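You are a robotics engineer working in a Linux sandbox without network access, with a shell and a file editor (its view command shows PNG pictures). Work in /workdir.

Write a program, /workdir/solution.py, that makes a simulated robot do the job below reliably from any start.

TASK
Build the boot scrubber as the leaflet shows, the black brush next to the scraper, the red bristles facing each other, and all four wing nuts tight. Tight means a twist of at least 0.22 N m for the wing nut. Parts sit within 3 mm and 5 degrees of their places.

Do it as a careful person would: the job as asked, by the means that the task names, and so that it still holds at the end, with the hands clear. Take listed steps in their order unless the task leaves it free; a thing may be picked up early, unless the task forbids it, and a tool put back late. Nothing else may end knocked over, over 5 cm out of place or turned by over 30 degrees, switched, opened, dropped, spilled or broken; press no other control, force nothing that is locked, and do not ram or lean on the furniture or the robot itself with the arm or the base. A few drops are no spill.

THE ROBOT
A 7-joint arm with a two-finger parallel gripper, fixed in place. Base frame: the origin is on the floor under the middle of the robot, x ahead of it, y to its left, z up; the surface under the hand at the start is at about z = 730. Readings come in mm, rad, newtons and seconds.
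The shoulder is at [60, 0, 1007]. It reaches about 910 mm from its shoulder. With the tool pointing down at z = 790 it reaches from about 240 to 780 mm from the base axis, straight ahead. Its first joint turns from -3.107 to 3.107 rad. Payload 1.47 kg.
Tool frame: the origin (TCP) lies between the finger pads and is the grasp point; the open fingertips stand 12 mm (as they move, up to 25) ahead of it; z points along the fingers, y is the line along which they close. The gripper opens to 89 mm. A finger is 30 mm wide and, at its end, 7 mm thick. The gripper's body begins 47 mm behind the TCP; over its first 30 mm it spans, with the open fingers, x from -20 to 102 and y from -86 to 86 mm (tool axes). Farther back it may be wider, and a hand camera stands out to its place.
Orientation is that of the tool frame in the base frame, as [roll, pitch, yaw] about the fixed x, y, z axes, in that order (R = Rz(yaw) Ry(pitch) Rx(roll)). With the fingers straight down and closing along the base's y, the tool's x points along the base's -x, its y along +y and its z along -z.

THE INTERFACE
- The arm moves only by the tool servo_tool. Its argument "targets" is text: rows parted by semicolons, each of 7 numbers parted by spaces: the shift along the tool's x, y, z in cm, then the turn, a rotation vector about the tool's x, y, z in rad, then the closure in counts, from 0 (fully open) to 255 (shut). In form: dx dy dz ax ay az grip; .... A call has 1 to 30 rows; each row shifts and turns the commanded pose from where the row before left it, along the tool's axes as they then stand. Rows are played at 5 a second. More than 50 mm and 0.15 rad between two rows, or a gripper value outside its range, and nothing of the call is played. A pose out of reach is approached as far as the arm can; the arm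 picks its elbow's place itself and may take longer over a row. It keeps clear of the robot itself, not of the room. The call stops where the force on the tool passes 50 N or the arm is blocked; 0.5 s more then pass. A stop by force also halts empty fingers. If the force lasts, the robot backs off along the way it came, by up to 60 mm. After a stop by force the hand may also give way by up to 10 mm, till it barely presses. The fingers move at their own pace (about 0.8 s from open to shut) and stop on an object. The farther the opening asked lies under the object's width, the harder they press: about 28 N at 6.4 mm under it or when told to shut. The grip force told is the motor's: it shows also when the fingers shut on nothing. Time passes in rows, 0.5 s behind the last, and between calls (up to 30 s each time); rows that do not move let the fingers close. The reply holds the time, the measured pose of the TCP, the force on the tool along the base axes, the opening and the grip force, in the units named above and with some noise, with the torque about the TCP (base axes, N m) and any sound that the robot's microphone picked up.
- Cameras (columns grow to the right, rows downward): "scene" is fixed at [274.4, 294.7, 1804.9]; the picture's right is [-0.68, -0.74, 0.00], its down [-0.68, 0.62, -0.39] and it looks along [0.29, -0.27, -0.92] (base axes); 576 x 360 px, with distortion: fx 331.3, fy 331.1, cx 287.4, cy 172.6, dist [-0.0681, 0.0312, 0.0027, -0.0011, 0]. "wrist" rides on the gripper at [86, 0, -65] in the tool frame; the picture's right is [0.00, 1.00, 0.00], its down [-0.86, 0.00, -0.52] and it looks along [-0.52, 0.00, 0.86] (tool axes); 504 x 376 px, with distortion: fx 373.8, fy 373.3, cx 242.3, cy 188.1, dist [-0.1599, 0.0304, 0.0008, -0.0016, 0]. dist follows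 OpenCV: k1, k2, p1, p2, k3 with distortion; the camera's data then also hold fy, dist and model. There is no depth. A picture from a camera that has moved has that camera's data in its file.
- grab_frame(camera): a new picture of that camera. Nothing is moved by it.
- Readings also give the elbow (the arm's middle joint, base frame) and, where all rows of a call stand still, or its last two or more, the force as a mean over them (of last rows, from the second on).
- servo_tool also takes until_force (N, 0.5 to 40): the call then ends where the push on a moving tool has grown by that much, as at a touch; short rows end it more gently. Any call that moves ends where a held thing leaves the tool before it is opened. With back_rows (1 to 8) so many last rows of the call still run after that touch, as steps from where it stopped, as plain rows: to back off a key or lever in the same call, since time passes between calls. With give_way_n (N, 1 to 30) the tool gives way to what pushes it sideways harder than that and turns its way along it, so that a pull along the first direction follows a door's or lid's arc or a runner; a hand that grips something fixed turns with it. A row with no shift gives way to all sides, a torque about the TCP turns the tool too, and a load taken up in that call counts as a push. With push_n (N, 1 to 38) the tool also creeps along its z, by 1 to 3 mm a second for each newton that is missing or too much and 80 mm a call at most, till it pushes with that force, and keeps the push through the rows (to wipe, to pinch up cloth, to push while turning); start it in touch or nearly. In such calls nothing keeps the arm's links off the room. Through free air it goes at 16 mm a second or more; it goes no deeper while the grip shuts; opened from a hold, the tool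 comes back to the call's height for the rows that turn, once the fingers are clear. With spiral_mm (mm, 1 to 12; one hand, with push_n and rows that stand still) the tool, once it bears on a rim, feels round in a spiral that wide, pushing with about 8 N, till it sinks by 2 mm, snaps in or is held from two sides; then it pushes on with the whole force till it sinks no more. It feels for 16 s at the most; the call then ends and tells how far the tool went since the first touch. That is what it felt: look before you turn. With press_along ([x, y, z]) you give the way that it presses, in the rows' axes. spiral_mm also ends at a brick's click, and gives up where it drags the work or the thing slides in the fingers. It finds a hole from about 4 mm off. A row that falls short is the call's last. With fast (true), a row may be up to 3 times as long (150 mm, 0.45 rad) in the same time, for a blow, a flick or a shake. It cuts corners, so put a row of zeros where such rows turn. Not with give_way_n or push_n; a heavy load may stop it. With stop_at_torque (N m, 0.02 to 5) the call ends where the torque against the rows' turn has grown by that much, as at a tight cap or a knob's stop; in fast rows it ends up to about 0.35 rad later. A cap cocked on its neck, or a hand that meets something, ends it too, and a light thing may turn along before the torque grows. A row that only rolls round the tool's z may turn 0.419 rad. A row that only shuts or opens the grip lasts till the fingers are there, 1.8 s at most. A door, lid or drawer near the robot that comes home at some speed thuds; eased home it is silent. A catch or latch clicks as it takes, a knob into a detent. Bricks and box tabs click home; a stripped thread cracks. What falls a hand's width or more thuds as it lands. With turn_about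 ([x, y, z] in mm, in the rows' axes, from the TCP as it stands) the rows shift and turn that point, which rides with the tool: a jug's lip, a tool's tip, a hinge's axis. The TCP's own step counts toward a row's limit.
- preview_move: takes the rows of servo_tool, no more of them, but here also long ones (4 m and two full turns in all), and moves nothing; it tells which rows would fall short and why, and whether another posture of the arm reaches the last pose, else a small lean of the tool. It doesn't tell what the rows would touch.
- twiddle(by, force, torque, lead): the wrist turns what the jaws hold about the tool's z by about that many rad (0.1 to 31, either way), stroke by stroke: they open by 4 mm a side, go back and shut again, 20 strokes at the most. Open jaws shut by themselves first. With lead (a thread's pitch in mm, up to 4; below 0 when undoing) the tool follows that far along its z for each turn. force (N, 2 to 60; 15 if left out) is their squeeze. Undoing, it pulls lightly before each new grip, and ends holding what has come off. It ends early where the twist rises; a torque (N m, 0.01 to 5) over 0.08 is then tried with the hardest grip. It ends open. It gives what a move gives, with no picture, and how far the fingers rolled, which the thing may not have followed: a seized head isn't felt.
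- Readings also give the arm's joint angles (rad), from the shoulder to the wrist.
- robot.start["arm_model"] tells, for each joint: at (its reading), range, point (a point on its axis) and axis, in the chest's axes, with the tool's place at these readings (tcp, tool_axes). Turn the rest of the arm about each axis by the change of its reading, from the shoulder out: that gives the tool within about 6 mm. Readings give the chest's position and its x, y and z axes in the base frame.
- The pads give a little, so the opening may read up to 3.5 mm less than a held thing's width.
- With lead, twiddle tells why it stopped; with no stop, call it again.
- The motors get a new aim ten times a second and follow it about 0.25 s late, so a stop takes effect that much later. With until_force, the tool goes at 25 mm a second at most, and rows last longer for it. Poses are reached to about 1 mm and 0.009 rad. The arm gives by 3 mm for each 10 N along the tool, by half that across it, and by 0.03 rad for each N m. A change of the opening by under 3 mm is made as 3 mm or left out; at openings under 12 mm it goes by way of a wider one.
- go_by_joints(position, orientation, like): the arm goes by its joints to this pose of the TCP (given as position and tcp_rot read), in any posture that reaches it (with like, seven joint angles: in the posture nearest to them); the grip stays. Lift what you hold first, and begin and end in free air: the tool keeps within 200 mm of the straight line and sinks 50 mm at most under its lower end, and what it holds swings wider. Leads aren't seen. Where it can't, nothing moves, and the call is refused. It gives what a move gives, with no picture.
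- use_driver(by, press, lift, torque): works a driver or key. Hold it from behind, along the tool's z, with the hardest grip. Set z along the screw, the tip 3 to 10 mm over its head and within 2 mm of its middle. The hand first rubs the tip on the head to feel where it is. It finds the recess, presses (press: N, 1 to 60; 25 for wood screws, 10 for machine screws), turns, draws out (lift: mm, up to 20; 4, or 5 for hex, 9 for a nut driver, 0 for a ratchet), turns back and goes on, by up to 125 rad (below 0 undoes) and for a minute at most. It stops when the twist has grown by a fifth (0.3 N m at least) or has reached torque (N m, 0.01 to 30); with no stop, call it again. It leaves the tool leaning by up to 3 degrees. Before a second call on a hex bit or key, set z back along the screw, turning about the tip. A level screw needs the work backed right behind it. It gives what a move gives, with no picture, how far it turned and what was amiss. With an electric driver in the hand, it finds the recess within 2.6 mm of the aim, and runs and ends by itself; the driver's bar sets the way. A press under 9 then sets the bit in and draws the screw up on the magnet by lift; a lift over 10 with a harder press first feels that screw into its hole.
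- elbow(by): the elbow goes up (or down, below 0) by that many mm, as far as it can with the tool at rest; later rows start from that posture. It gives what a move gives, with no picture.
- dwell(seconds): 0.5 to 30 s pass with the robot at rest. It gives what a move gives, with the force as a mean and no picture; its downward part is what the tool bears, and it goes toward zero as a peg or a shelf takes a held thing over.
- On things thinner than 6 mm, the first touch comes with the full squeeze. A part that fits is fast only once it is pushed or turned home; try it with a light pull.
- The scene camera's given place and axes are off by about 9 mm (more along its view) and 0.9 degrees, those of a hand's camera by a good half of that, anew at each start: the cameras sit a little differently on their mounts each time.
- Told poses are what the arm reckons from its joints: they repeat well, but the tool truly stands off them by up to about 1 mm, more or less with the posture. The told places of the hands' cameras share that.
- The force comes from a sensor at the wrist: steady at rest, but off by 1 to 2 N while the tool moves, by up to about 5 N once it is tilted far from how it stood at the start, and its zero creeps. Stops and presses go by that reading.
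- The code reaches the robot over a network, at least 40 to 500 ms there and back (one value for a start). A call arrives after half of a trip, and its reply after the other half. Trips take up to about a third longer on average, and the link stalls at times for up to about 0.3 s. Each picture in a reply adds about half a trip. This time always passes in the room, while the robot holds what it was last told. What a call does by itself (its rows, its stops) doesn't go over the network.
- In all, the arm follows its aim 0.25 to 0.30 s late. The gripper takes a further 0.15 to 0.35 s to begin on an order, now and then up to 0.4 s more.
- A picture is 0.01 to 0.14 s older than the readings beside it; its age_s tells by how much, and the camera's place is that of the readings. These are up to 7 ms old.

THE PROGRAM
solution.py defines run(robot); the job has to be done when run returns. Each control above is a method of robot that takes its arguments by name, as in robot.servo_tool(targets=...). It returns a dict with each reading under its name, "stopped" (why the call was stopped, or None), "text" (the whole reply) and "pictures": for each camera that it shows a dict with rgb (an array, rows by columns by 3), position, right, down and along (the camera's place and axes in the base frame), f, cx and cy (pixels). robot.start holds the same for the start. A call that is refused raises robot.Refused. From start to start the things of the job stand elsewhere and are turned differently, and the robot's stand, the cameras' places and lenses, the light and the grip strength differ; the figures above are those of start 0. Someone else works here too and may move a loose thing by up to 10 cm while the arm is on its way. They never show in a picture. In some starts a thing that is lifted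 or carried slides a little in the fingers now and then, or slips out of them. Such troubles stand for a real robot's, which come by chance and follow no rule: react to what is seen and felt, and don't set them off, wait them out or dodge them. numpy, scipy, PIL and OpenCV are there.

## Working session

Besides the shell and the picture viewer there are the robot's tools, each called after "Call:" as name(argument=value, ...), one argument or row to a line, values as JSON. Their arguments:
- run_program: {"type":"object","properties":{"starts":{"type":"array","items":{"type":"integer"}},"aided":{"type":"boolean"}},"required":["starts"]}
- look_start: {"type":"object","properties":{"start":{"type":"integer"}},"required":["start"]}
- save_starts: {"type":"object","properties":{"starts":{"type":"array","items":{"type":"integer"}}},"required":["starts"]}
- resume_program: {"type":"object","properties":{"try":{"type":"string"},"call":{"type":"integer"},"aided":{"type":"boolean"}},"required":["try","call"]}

Start 0 reads:
clock: 0.0
position: [461.2, -269.0, 1001.0]
tcp_rot: [3.141, 0.0, -3.14]
wrist_force: [0.0, 0.0, 0.0]
wrist_torque: [0.0, 0.0, 0.0]
grip_width: 88.8
gripper_force: 0.0
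joint angles: [-0.564, 0.024, -0.026, 1.915, 0.0, 1.203, 2.548]
elbow: [110.2, -33.0, 1299.0]
chest position: [-0.1, 0.1, 1007.0]
chest axes: [[1.0, 0.0, 0.0], [0.0, 1.0, 0.0], [0.0, 0.0, 1.0]]
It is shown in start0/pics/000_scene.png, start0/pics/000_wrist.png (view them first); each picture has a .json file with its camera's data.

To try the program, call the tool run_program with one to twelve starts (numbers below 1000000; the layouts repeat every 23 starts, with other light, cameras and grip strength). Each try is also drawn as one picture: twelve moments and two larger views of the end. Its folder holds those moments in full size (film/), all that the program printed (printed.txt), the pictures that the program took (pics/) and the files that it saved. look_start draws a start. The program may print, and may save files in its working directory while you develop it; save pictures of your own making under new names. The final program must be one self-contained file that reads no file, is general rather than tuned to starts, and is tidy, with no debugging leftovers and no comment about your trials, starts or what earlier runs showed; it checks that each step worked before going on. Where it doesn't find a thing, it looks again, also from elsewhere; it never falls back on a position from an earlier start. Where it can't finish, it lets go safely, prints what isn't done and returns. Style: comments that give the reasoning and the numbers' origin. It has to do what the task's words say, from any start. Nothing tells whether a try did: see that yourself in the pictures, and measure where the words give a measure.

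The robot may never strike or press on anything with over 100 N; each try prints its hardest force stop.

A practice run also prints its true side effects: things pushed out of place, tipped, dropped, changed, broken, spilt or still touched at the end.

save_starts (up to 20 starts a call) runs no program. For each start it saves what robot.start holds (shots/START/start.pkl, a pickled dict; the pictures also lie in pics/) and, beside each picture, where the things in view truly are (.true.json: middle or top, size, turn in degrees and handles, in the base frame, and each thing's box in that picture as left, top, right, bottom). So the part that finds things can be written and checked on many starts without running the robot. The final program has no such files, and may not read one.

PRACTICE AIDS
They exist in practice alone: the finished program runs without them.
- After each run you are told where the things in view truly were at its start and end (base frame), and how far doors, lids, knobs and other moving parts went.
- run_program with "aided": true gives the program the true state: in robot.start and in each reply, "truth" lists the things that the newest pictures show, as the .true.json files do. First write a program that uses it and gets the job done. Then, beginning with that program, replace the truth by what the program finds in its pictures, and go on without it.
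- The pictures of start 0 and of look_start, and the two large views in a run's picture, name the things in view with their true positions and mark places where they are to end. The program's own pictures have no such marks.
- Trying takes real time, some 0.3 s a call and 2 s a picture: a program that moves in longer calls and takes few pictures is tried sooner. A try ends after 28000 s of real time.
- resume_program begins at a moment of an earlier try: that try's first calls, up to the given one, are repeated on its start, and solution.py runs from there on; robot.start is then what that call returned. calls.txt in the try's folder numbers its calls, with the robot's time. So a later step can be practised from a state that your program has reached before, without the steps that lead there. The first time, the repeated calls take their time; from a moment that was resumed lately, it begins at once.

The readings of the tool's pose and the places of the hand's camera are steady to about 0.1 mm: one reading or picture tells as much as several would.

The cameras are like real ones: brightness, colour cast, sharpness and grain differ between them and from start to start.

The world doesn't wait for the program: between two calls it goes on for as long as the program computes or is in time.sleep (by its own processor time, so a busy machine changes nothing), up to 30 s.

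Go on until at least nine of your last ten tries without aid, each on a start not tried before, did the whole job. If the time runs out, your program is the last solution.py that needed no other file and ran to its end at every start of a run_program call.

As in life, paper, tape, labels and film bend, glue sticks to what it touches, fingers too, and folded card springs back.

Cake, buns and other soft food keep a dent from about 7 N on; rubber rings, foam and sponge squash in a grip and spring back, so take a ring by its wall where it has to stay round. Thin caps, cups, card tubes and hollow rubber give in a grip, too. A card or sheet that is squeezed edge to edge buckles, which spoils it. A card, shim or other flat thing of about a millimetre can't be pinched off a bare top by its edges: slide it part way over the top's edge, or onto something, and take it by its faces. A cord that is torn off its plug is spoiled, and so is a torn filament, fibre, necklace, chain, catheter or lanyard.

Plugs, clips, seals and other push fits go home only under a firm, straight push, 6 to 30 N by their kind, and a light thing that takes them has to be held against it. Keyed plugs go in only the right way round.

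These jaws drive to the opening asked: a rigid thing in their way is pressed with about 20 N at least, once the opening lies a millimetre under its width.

```bash
cd /workdir; ls -laR . | head -50; cat start0/pics/*.json; nproc; python3 -c "import cv2, scipy, numpy; print(cv2.__version__, scipy.__version__, numpy.__version__)"
```

```text
.:
total 16
drwxr-xr-x  4 agent agent 4096 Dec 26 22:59 .
drwxr-xr-x 22 root  root  4096 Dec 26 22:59 ..
drwxr-xr-x  2 agent agent 4096 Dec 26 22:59 pics
drwxr-xr-x  3 agent agent 4096 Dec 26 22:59 start0

./pics:
total 8
drwxr-xr-x 2 agent agent 4096 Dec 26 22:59 .
drwxr-xr-x 4 agent agent 4096 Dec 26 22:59 ..

./start0:
total 12
drwxr-xr-x 3 agent agent 4096 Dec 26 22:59 .
drwxr-xr-x 4 agent agent 4096 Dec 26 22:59 ..
drwxr-xr-x 2 agent agent 4096 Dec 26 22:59 pics

./start0/pics:
total 600
drwxr-xr-x 2 agent agent   4096 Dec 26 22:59 .
drwxr-xr-x 3 agent agent   4096 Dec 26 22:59 ..
-rw-r--r-- 1 agent agent    274 Jan  1  1970 000_scene.json
-rw-r--r-- 1 agent agent 351518 Jan  1  1970 000_scene.png
-rw-r--r-- 1 agent agent    271 Jan  1  1970 000_wrist.json
-rw-r--r-- 1 agent agent 245527 Jan  1  1970 000_wrist.png
{"position": [274.4, 294.7, 1804.9], "right": [-0.6762, -0.7367, 0.0], "down": [-0.677, 0.6215, -0.3942], "along": [0.2904, -0.2666, -0.919], "f": 331.3, "cx": 287.4, "cy": 172.6, "fy": 331.1, "dist": [-0.0681, 0.0312, 0.0027, -0.0011, 0], "model": "radial", "age_s": 0.052}{"position": [375.9, -270.1, 1065.7], "right": [-0.0028, 1.0, -0.0], "down": [0.8568, 0.0025, 0.5157], "along": [0.5157, 0.0014, -0.8568], "f": 373.8, "cx": 242.3, "cy": 188.1, "fy": 373.3, "dist": [-0.1599, 0.0304, 0.0008, -0.0016, 0], "model": "radial", "age_s": 0.026}2
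4.12.0 1.16.1 2.3.5
```

View /workdir/start0/pics/000_scene.png

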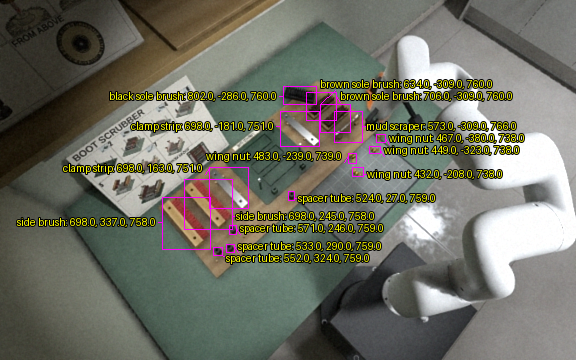

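View /workdir/start0/pics/000_wrist.png

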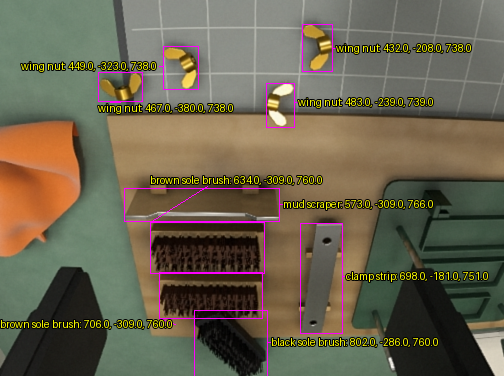

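Call:
save_starts(
  starts=[0,1,2,3,4,5,6,7,8,9,10,11,12,13,14,15,16,17,18,19],
)

```text
shots/0: start.pkl, pics/000_scene.true.json, pics/000_wrist.true.json
shots/1: start.pkl, pics/000_scene.true.json, pics/000_wrist.true.json
shots/2: start.pkl, pics/000_scene.true.json, pics/000_wrist.true.json
shots/3: start.pkl, pics/000_scene.true.json, pics/000_wrist.true.json
shots/4: start.pkl, pics/000_scene.true.json, pics/000_wrist.true.json
shots/5: start.pkl, pics/000_scene.true.json, pics/000_wrist.true.json
shots/6: start.pkl, pics/000_scene.true.json, pics/000_wrist.true.json
shots/7: start.pkl, pics/000_scene.true.json, pics/000_wrist.true.json
shots/8: start.pkl, pics/000_scene.true.json, pics/000_wrist.true.json
shots/9: start.pkl, pics/000_scene.true.json, pics/000_wrist.true.json
shots/10: start.pkl, pics/000_scene.true.json, pics/000_wrist.true.json
shots/11: start.pkl, pics/000_scene.true.json, pics/000_wrist.true.json
shots/12: start.pkl, pics/000_scene.true.json, pics/000_wrist.true.json
shots/13: start.pkl, pics/000_scene.true.json, pics/000_wrist.true.json
shots/14: start.pkl, pics/000_scene.true.json, pics/000_wrist.true.json
shots/15: start.pkl, pics/000_scene.true.json, pics/000_wrist.true.json
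shots/16: start.pkl, pics/000_scene.true.json, pics/000_wrist.true.json
shots/17: start.pkl, pics/000_scene.true.json, pics/000_wrist.true.json
shots/18: start.pkl, pics/000_scene.true.json, pics/000_wrist.true.json
shots/19: start.pkl, pics/000_scene.true.json, pics/000_wrist.true.json
```

Call:
look_start(
  start=1,
)

```text
clock: 0.0
position: [377.8, -359.7, 1089.6]
tcp_rot: [-3.142, 0.002, -3.14]
wrist_force: [0.0, 0.0, 0.0]
wrist_torque: [0.0, 0.0, 0.0]
grip_width: 88.7
gripper_force: 0.1
joint angles: [-0.834, 0.007, -0.014, 1.682, 0.0, 1.45, 2.292]
elbow: [95.9, -41.0, 1300.0]
chest position: [-0.3, 0.1, 1007.0]
chest axes: [[1.0, 0.0004, 0.0], [-0.0004, 1.0, 0.0], [0.0, 0.0, 1.0]]
pictures: runs/002_start1/pics/000_scene.png, runs/002_start1/pics/000_wrist.png
```

```bash
cd /workdir; ls -R shots/0 runs; python3 - <<'E'
import json,pickle
for c in ['scene','wrist']:
    d=json.load(open(f'shots/0/pics/000_{c}.true.json'))
    print(c, type(d))
    for t in (d if isinstance(d,list) else d.items()): print(t)
s=pickle.load(open('shots/0/start.pkl','rb'))
for k,v in s.items():
    if k!='pictures': print(k,v)
for c,p in s['pictures'].items():
    print(c,{k:(v if k!='rgb' else v.shape) for k,v in p.items()})
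E
```

```text
runs:
002_start1

runs/002_start1:
pics

runs/002_start1/pics:
000_scene.json
000_scene.png
000_wrist.json
000_wrist.png

shots/0:
pics
start.pkl

shots/0/pics:
000_scene.json
000_scene.png
000_scene.true.json
000_wrist.json
000_wrist.png
000_wrist.true.json
scene <class 'dict'>
('time_s', 0.0)
('things', [{'name': 'black sole brush', 'centre': [802.0, -286.0, 760.0], 'size': [120.0, 40.0, 38.0], 'yaw': 32.0, 'tilt': 0, 'foot_top_z': [741.0, 779.0], 'box': [283, 86, 316, 104]}, {'name': 'brown sole brush', 'centre': [706.0, -309.0, 760.0], 'size': [120.0, 40.0, 38.0], 'yaw': -90.0, 'tilt': 0, 'foot_top_z': [741.0, 779.0], 'box': [306, 92, 336, 120]}, {'name': 'brown sole brush', 'centre': [634.0, -309.0, 760.0], 'size': [120.0, 40.0, 38.0], 'yaw': -90.0, 'tilt': 0, 'foot_top_z': [741.0, 779.0], 'box': [320, 104, 350, 132]}, {'name': 'mud scraper', 'centre': [573.0, -309.0, 766.0], 'size': [140.0, 4.0, 50.0], 'yaw': -90.0, 'tilt': 0, 'foot_top_z': [741.0, 791.0], 'box': [334, 111, 362, 142]}, {'name': 'side brush', 'centre': [698.0, 337.0, 758.0], 'size': [57.0, 184.0, 34.0], 'yaw': -90.0, 'tilt': 0, 'foot_top_z': [741.0, 775.0], 'box': [162, 197, 210, 249]}, {'name': 'clamp strip', 'centre': [698.0, 163.0, 751.0], 'size': [28.0, 180.0, 3.0], 'yaw': -90.0, 'tilt': 0, 'foot_top_z': [750.0, 753.0], 'box': [209, 167, 248, 208]}, {'name': 'side brush', 'centre': [698.0, 245.0, 758.0], 'size': [57.0, 184.0, 34.0], 'yaw': -90.0, 'tilt': 0, 'foot_top_z': [741.0, 775.0], 'box': [184, 179, 232, 229]}, {'name': 'clamp strip', 'centre': [698.0, -181.0, 751.0], 'size': [28.0, 180.0, 3.0], 'yaw': -90.0, 'tilt': 0, 'foot_top_z': [750.0, 753.0], 'box': [280, 111, 319, 146]}, {'name': 'spacer tube', 'centre': [552.0, 324.0, 759.0], 'size': [20.0, 20.0, 36.0], 'yaw': -169.0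, 'tilt': 0, 'foot_top_z': [741.0, 777.0], 'box': [213, 247, 222, 255]}, {'name': 'spacer tube', 'centre': [533.0, 290.0, 759.0], 'size': [20.0, 20.0, 36.0], 'yaw': -90.0, 'tilt': 0, 'foot_top_z': [741.0, 777.0], 'box': [226, 244, 234, 252]}, {'name': 'spacer tube', 'centre': [524.0, 27.0, 759.0], 'size': [20.0, 20.0, 36.0], 'yaw': -95.0, 'tilt': 0, 'foot_top_z': [741.0, 777.0], 'box': [288, 191, 294, 200]}, {'name': 'spacer tube', 'centre': [571.0, 246.0, 759.0], 'size': [20.0, 20.0, 36.0], 'yaw': -4.0, 'tilt': 0, 'foot_top_z': [741.0, 777.0], 'box': [229, 225, 236, 234]}, {'name': 'wing nut', 'centre': [432.0, -208.0, 738.0], 'size': [39.0, 16.0, 21.0], 'yaw': 16.0, 'tilt': 90, 'foot_top_z': [730.0, 746.0], 'box': [352, 167, 363, 176]}, {'name': 'wing nut', 'centre': [483.0, -239.0, 739.0], 'size': [39.0, 16.0, 21.0], 'yaw': 168.0, 'tilt': 86, 'foot_top_z': [723.0, 754.0], 'box': [348, 153, 356, 163]}, {'name': 'wing nut', 'centre': [449.0, -323.0, 738.0], 'size': [39.0, 16.0, 21.0], 'yaw': 27.0, 'tilt': 90, 'foot_top_z': [730.0, 746.0], 'box': [369, 146, 380, 153]}, {'name': 'wing nut', 'centre': [467.0, -380.0, 738.0], 'size': [39.0, 16.0, 21.0], 'yaw': -81.0, 'tilt': 90, 'foot_top_z': [730.0, 746.0], 'box': [376, 134, 385, 142]}])
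wrist <class 'dict'>
('time_s', 0.0)
('things', [{'name': 'black sole brush', 'centre': [802.0, -286.0, 760.0], 'size': [120.0, 40.0, 38.0], 'yaw': 32.0, 'tilt': 0, 'foot_top_z': [741.0, 779.0], 'box': [194, 310, 267, 380]}, {'name': 'brown sole brush', 'centre': [706.0, -309.0, 760.0], 'size': [120.0, 40.0, 38.0], 'yaw': -90.0, 'tilt': 0, 'foot_top_z': [741.0, 779.0], 'box': [159, 272, 262, 318]}, {'name': 'brown sole brush', 'centre': [634.0, -309.0, 760.0], 'size': [120.0, 40.0, 38.0], 'yaw': -90.0, 'tilt': 0, 'foot_top_z': [741.0, 779.0], 'box': [150, 222, 264, 273]}, {'name': 'mud scraper', 'centre': [573.0, -309.0, 766.0], 'size': [140.0, 4.0, 50.0], 'yaw': -90.0, 'tilt': 0, 'foot_top_z': [741.0, 791.0], 'box': [124, 188, 279, 221]}, {'name': 'side brush', 'centre': [698.0, 337.0, 758.0], 'size': [57.0, 184.0, 34.0], 'yaw': -90.0, 'tilt': 0, 'foot_top_z': [741.0, 775.0]}, {'name': 'clamp strip', 'centre': [698.0, 163.0, 751.0], 'size': [28.0, 180.0, 3.0], 'yaw': -90.0, 'tilt': 0, 'foot_top_z': [750.0, 753.0]}, {'name': 'side brush', 'centre': [698.0, 245.0, 758.0], 'size': [57.0, 184.0, 34.0], 'yaw': -90.0, 'tilt': 0, 'foot_top_z': [741.0, 775.0]}, {'name': 'clamp strip', 'centre': [698.0, -181.0, 751.0], 'size': [28.0, 180.0, 3.0], 'yaw': -90.0, 'tilt': 0, 'foot_top_z': [750.0, 753.0], 'box': [300, 223, 342, 333]}, {'name': 'spacer tube', 'centre': [552.0, 324.0, 759.0], 'size': [20.0, 20.0, 36.0], 'yaw': -169.0, 'tilt': 0, 'foot_top_z': [741.0, 777.0]}, {'name': 'spacer tube', 'centre': [533.0, 290.0, 759.0], 'size': [20.0, 20.0, 36.0], 'yaw': -90.0, 'tilt': 0, 'foot_top_z': [741.0, 777.0]}, {'name': 'spacer tube', 'centre': [524.0, 27.0, 759.0], 'size': [20.0, 20.0, 36.0], 'yaw': -95.0, 'tilt': 0, 'foot_top_z': [741.0, 777.0]}, {'name': 'spacer tube', 'centre':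 [571.0, 246.0, 759.0], 'size': [20.0, 20.0, 36.0], 'yaw': -4.0, 'tilt': 0, 'foot_top_z': [741.0, 777.0]}, {'name': 'wing nut', 'centre': [432.0, -208.0, 738.0], 'size': [39.0, 16.0, 21.0], 'yaw': 16.0, 'tilt': 90, 'foot_top_z': [730.0, 746.0], 'box': [302, 24, 332, 71]}, {'name': 'wing nut', 'centre': [483.0, -239.0, 739.0], 'size': [39.0, 16.0, 21.0], 'yaw': 168.0, 'tilt': 86, 'foot_top_z': [723.0, 754.0], 'box': [266, 83, 294, 127]}, {'name': 'wing nut', 'centre': [449.0, -323.0, 738.0], 'size': [39.0, 16.0, 21.0], 'yaw': 27.0, 'tilt': 90, 'foot_top_z': [730.0, 746.0], 'box': [163, 46, 198, 89]}, {'name': 'wing nut', 'centre': [467.0, -380.0, 738.0], 'size': [39.0, 16.0, 21.0], 'yaw': -81.0, 'tilt': 90, 'foot_top_z': [730.0, 746.0], 'box': [98, 72, 142, 101]}])
stopped None
text clock: 0.0
position: [461.2, -269.0, 1001.0]
tcp_rot: [3.141, 0.0, -3.14]
wrist_force: [0.0, 0.0, 0.0]
wrist_torque: [0.0, 0.0, 0.0]
grip_width: 88.8
gripper_force: 0.0
joint angles: [-0.564, 0.024, -0.026, 1.915, 0.0, 1.203, 2.548]
elbow: [110.2, -33.0, 1299.0]
chest position: [-0.1, 0.1, 1007.0]
chest axes: [[1.0, 0.0, 0.0], [0.0, 1.0, 0.0], [0.0, 0.0, 1.0]]
clock 0.0
position [461.2, -269.0, 1001.0]
tcp_rot [3.141, 0.0, -3.14]
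wrist_force [0.0, 0.0, 0.0]
wrist_torque [0.0, 0.0, 0.0]
grip_width 88.8
gripper_force 0.0
joint angles [-0.564, 0.024, -0.026, 1.915, 0.0, 1.203, 2.548]
elbow [110.2, -33.0, 1299.0]
chest position [-0.1, 0.1, 1007.0]
chest axes [[1.0, 0.0, 0.0], [0.0, 1.0, 0.0], [0.0, 0.0, 1.0]]
arm_model {'at': [-0.56409, 0.02461, -0.02653, 1.9141, -0.00052, 1.20306, 2.5487], 'range': [[-3.05433, 3.05433], [-2.02458, 2.05949], [-3.05433, 3.05433], [-0.05236, 3.15905], [-3.05433, 3.05433], [-1.65806, 3.10669], [-3.05433, 3.05433]], 'point': [[60.0, 0.0, 0.0], [60.0, 0.0, 0.0], [66.1, -3.9, 292.9], [109.7, -33.1, 291.6], [398.3, -226.6, 240.7], [398.3, -226.6, 240.7], [461.3, -269.0, 143.7]], 'axis': [[0.0, 0.0, 1.0], [0.5346, 0.8451, 0.0], [0.0208, -0.0132, 0.9997], [0.5568, 0.8306, -0.0007], [0.7749, -0.5197, -0.3597], [0.5567, 0.8307, -0.0011], [-0.0008, -0.0009, -1.0]], 'slides': [False, False, False, False, False, False, False], 'tcp': [461.2, -269.1, -6.1], 'tool_axes': [[-1.0, -0.0026, 0.0008], [-0.0026, 1.0, -0.0008], [-0.0008, -0.0009, -1.0]]}
scene {'position': array([ 274.4,  294.7, 1804.9]), 'right': array([-0.6762, -0.7367,  0.    ]), 'down': array([-0.677 ,  0.6215, -0.3942]), 'along': array([ 0.2904, -0.2666, -0.919 ]), 'f': 331.3, 'cx': 287.4, 'cy': 172.6, 'fy': 331.1, 'dist': array([-0.0681,  0.0312,  0.0027, -0.0011,  0.    ]), 'model': 'radial', 'age_s': 0.052, 'rgb': (360, 576, 3)}
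wrist {'position': array([ 375.9, -270.1, 1065.7]), 'right': array([-0.0028,  1.    , -0.    ]), 'down': array([0.8568, 0.0025, 0.5157]), 'along': array([ 0.5157,  0.0014, -0.8568]), 'f': 373.8, 'cx': 242.3, 'cy': 188.1, 'fy': 373.3, 'dist': array([-0.1599,  0.0304,  0.0008, -0.0016,  0.    ]), 'model': 'radial', 'age_s': 0.026, 'rgb': (376, 504, 3)}
```

View /workdir/runs/002_start1/pics/000_scene.png

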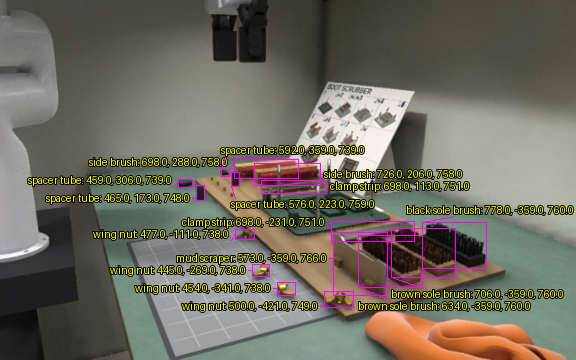

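View /workdir/runs/002_start1/pics/000_wrist.png

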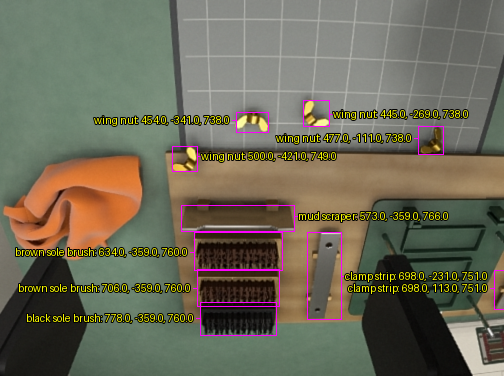

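```bash
cd /workdir; python3 - <<'E'
import json,pickle,cv2,numpy as np
for name,rng in (('a',range(0,9)),('b',range(9,18))):
  for c in ['scene','wrist']:
    ims=[]
    for i in rng:
        s=pickle.load(open(f'shots/{i}/start.pkl','rb'))
        im=s['pictures'][c]['rgb'][:,:,::-1].copy()
        im=cv2.resize(im,(576,360) if c=='scene' else (504,376))
        cv2.putText(im,str(i),(5,25),0,1,(0,255,255),2)
        ims.append(im)
    cv2.imwrite(f'pics/m_{c}_{name}.png',np.vstack([np.hstack(ims[k:k+3]) for k in (0,3,6)]))
for i in range(20):
    s=pickle.load(open(f'shots/{i}/start.pkl','rb'))
    p=s['pictures']['wrist']
    print(i,s['position'],s['tcp_rot'],s['chest position'],p['rgb'].shape,p['f'],p['cx'],p['cy'],p['dist'],s['pictures']['scene']['position'],s['pictures']['scene']['rgb'].shape)
E
```

```text
0 [461.2, -269.0, 1001.0] [3.141, 0.0, -3.14] [-0.1, 0.1, 1007.0] (376, 504, 3) 373.8 242.3 188.1 [-0.1599  0.0304  0.0008 -0.0016  0.    ] [ 274.4  294.7 1804.9] (360, 576, 3)
1 [377.8, -359.7, 1089.6] [-3.142, 0.002, -3.14] [-0.3, 0.1, 1007.0] (376, 504, 3) 373.8 242.3 188.1 [-0.1599  0.0304  0.0008 -0.0016  0.    ] [ 181.5 -908.3 1076.9] (360, 576, 3)
2 [448.2, 290.1, 1036.3] [3.141, 0.0, 3.142] [0.1, 0.1, 1007.0] (376, 504, 3) 373.8 242.3 188.1 [-0.1599  0.0304  0.0008 -0.0016  0.    ] [ -54.4 -640.5 1093.8] (360, 576, 3)
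3 [448.5, 115.3, 995.7] [-3.14, 0.0, -3.142] [-0.2, -0.0, 1007.1] (376, 504, 3) 373.8 242.3 188.1 [-0.1599  0.0304  0.0008 -0.0016  0.    ] [ 301.4 -967.2 1254.8] (360, 576, 3)
4 [398.2, -355.8, 1041.4] [-3.141, 0.0, 3.141] [-0.1, 0.1, 1007.0] (376, 504, 3) 373.8 242.3 188.1 [-0.1599  0.0304  0.0008 -0.0016  0.    ] [-136.8 -726.9 1151.3] (360, 576, 3)
5 [457.6, -71.4, 1080.9] [-3.141, 0.002, -3.14] [0.1, 0.1, 1007.0] (376, 504, 3) 373.8 242.3 188.1 [-0.1599  0.0304  0.0008 -0.0016  0.    ] [ 223.3 -891.6 1132.2] (360, 576, 3)
6 [413.0, -338.5, 1051.0] [-3.14, 0.0, 3.141] [0.0, -0.0, 1006.9] (376, 504, 3) 373.8 242.3 188.1 [-0.1599  0.0304  0.0008 -0.0016  0.    ] [  49.9 -852.6 1156.1] (360, 576, 3)
7 [382.5, 303.6, 1081.8] [3.141, 0.002, -3.14] [0.0, 0.0, 1007.0] (376, 504, 3) 373.8 242.3 188.1 [-0.1599  0.0304  0.0008 -0.0016  0.    ] [  54.1 -708.6 1199.6] (360, 576, 3)
8 [412.1, 340.5, 1048.3] [3.14, 0.002, -3.14] [0.0, -0.0, 1007.1] (376, 504, 3) 373.8 242.3 188.1 [-0.1599  0.0304  0.0008 -0.0016  0.    ] [ 138.7 -665.3 1238.1] (360, 576, 3)
9 [434.9, -158.2, 1052.7] [3.142, 0.0, -3.141] [-0.1, -0.1, 1006.9] (376, 504, 3) 373.8 242.3 188.1 [-0.1599  0.0304  0.0008 -0.0016  0.    ] [ 294.7 -874.4 1302.1] (360, 576, 3)
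10 [455.1, -87.4, 1014.3] [-3.14, 0.0, -3.14] [0.0, -0.1, 1007.1] (376, 504, 3) 373.8 242.3 188.1 [-0.1599  0.0304  0.0008 -0.0016  0.    ] [ -18.4 -699.5 1290.3] (360, 576, 3)
11 [418.4, -241.2, 1076.5] [3.141, 0.0, -3.138] [-0.2, -0.0, 1006.8] (376, 504, 3) 373.8 242.3 188.1 [-0.1599  0.0304  0.0008 -0.0016  0.    ] [  119.8 -1152.8  1263.1] (360, 576, 3)
12 [373.1, 176.4, 1086.8] [3.142, 0.0, -3.14] [-0.1, -0.0, 1007.1] (376, 504, 3) 373.8 242.3 188.1 [-0.1599  0.0304  0.0008 -0.0016  0.    ] [-224.6 -918.5 1425.5] (360, 576, 3)
13 [288.5, -440.5, 1018.2] [-3.14, 0.0, -3.14] [-0.0, -0.2, 1007.0] (376, 504, 3) 373.8 242.3 188.1 [-0.1599  0.0304  0.0008 -0.0016  0.    ] [-114.3 -667.4 1132.1] (360, 576, 3)
14 [414.8, -336.0, 1025.6] [-3.142, -0.002, -3.141] [0.0, 0.1, 1006.9] (376, 504, 3) 373.8 242.3 188.1 [-0.1599  0.0304  0.0008 -0.0016  0.    ] [-264.8 -908.5 1404.7] (360, 576, 3)
15 [369.7, -189.0, 1074.2] [-3.141, 0.0, -3.141] [0.1, 0.1, 1007.0] (376, 504, 3) 373.8 242.3 188.1 [-0.1599  0.0304  0.0008 -0.0016  0.    ] [ -106.1 -1130.3  1190.5] (360, 576, 3)
16 [458.5, -64.2, 1013.8] [3.14, -0.002, -3.14] [0.2, 0.0, 1007.0] (376, 504, 3) 373.8 242.3 188.1 [-0.1599  0.0304  0.0008 -0.0016  0.    ] [  20.7 -796.5 1200.9] (360, 576, 3)
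17 [324.4, 154.1, 1082.3] [-3.142, 0.0, 3.141] [-0.2, -0.1, 1006.9] (376, 504, 3) 373.8 242.3 188.1 [-0.1599  0.0304  0.0008 -0.0016  0.    ] [ 152.4 -878.2 1083.5] (360, 576, 3)
18 [458.4, 274.0, 988.4] [3.142, 0.0, -3.142] [0.0, 0.0, 1007.1] (376, 504, 3) 373.8 242.3 188.1 [-0.1599  0.0304  0.0008 -0.0016  0.    ] [-182.9 -687.9 1165.1] (360, 576, 3)
19 [294.4, -368.2, 1064.6] [-3.141, 0.0, -3.141] [0.1, -0.1, 1007.0] (376, 504, 3) 373.8 242.3 188.1 [-0.1599  0.0304  0.0008 -0.0016  0.    ] [ 231.7 -850.9 1304.3] (360, 576, 3)
```

Call:
save_starts(
  starts=[20,21,22,23,24,25,46,47],
)

```text
shots/20: start.pkl, pics/000_scene.true.json, pics/000_wrist.true.json
shots/21: start.pkl, pics/000_scene.true.json, pics/000_wrist.true.json
shots/22: start.pkl, pics/000_scene.true.json, pics/000_wrist.true.json
shots/23: start.pkl, pics/000_scene.true.json, pics/000_wrist.true.json
shots/24: start.pkl, pics/000_scene.true.json, pics/000_wrist.true.json
shots/25: start.pkl, pics/000_scene.true.json, pics/000_wrist.true.json
shots/46: start.pkl, pics/000_scene.true.json, pics/000_wrist.true.json
shots/47: start.pkl, pics/000_scene.true.json, pics/000_wrist.true.json
```

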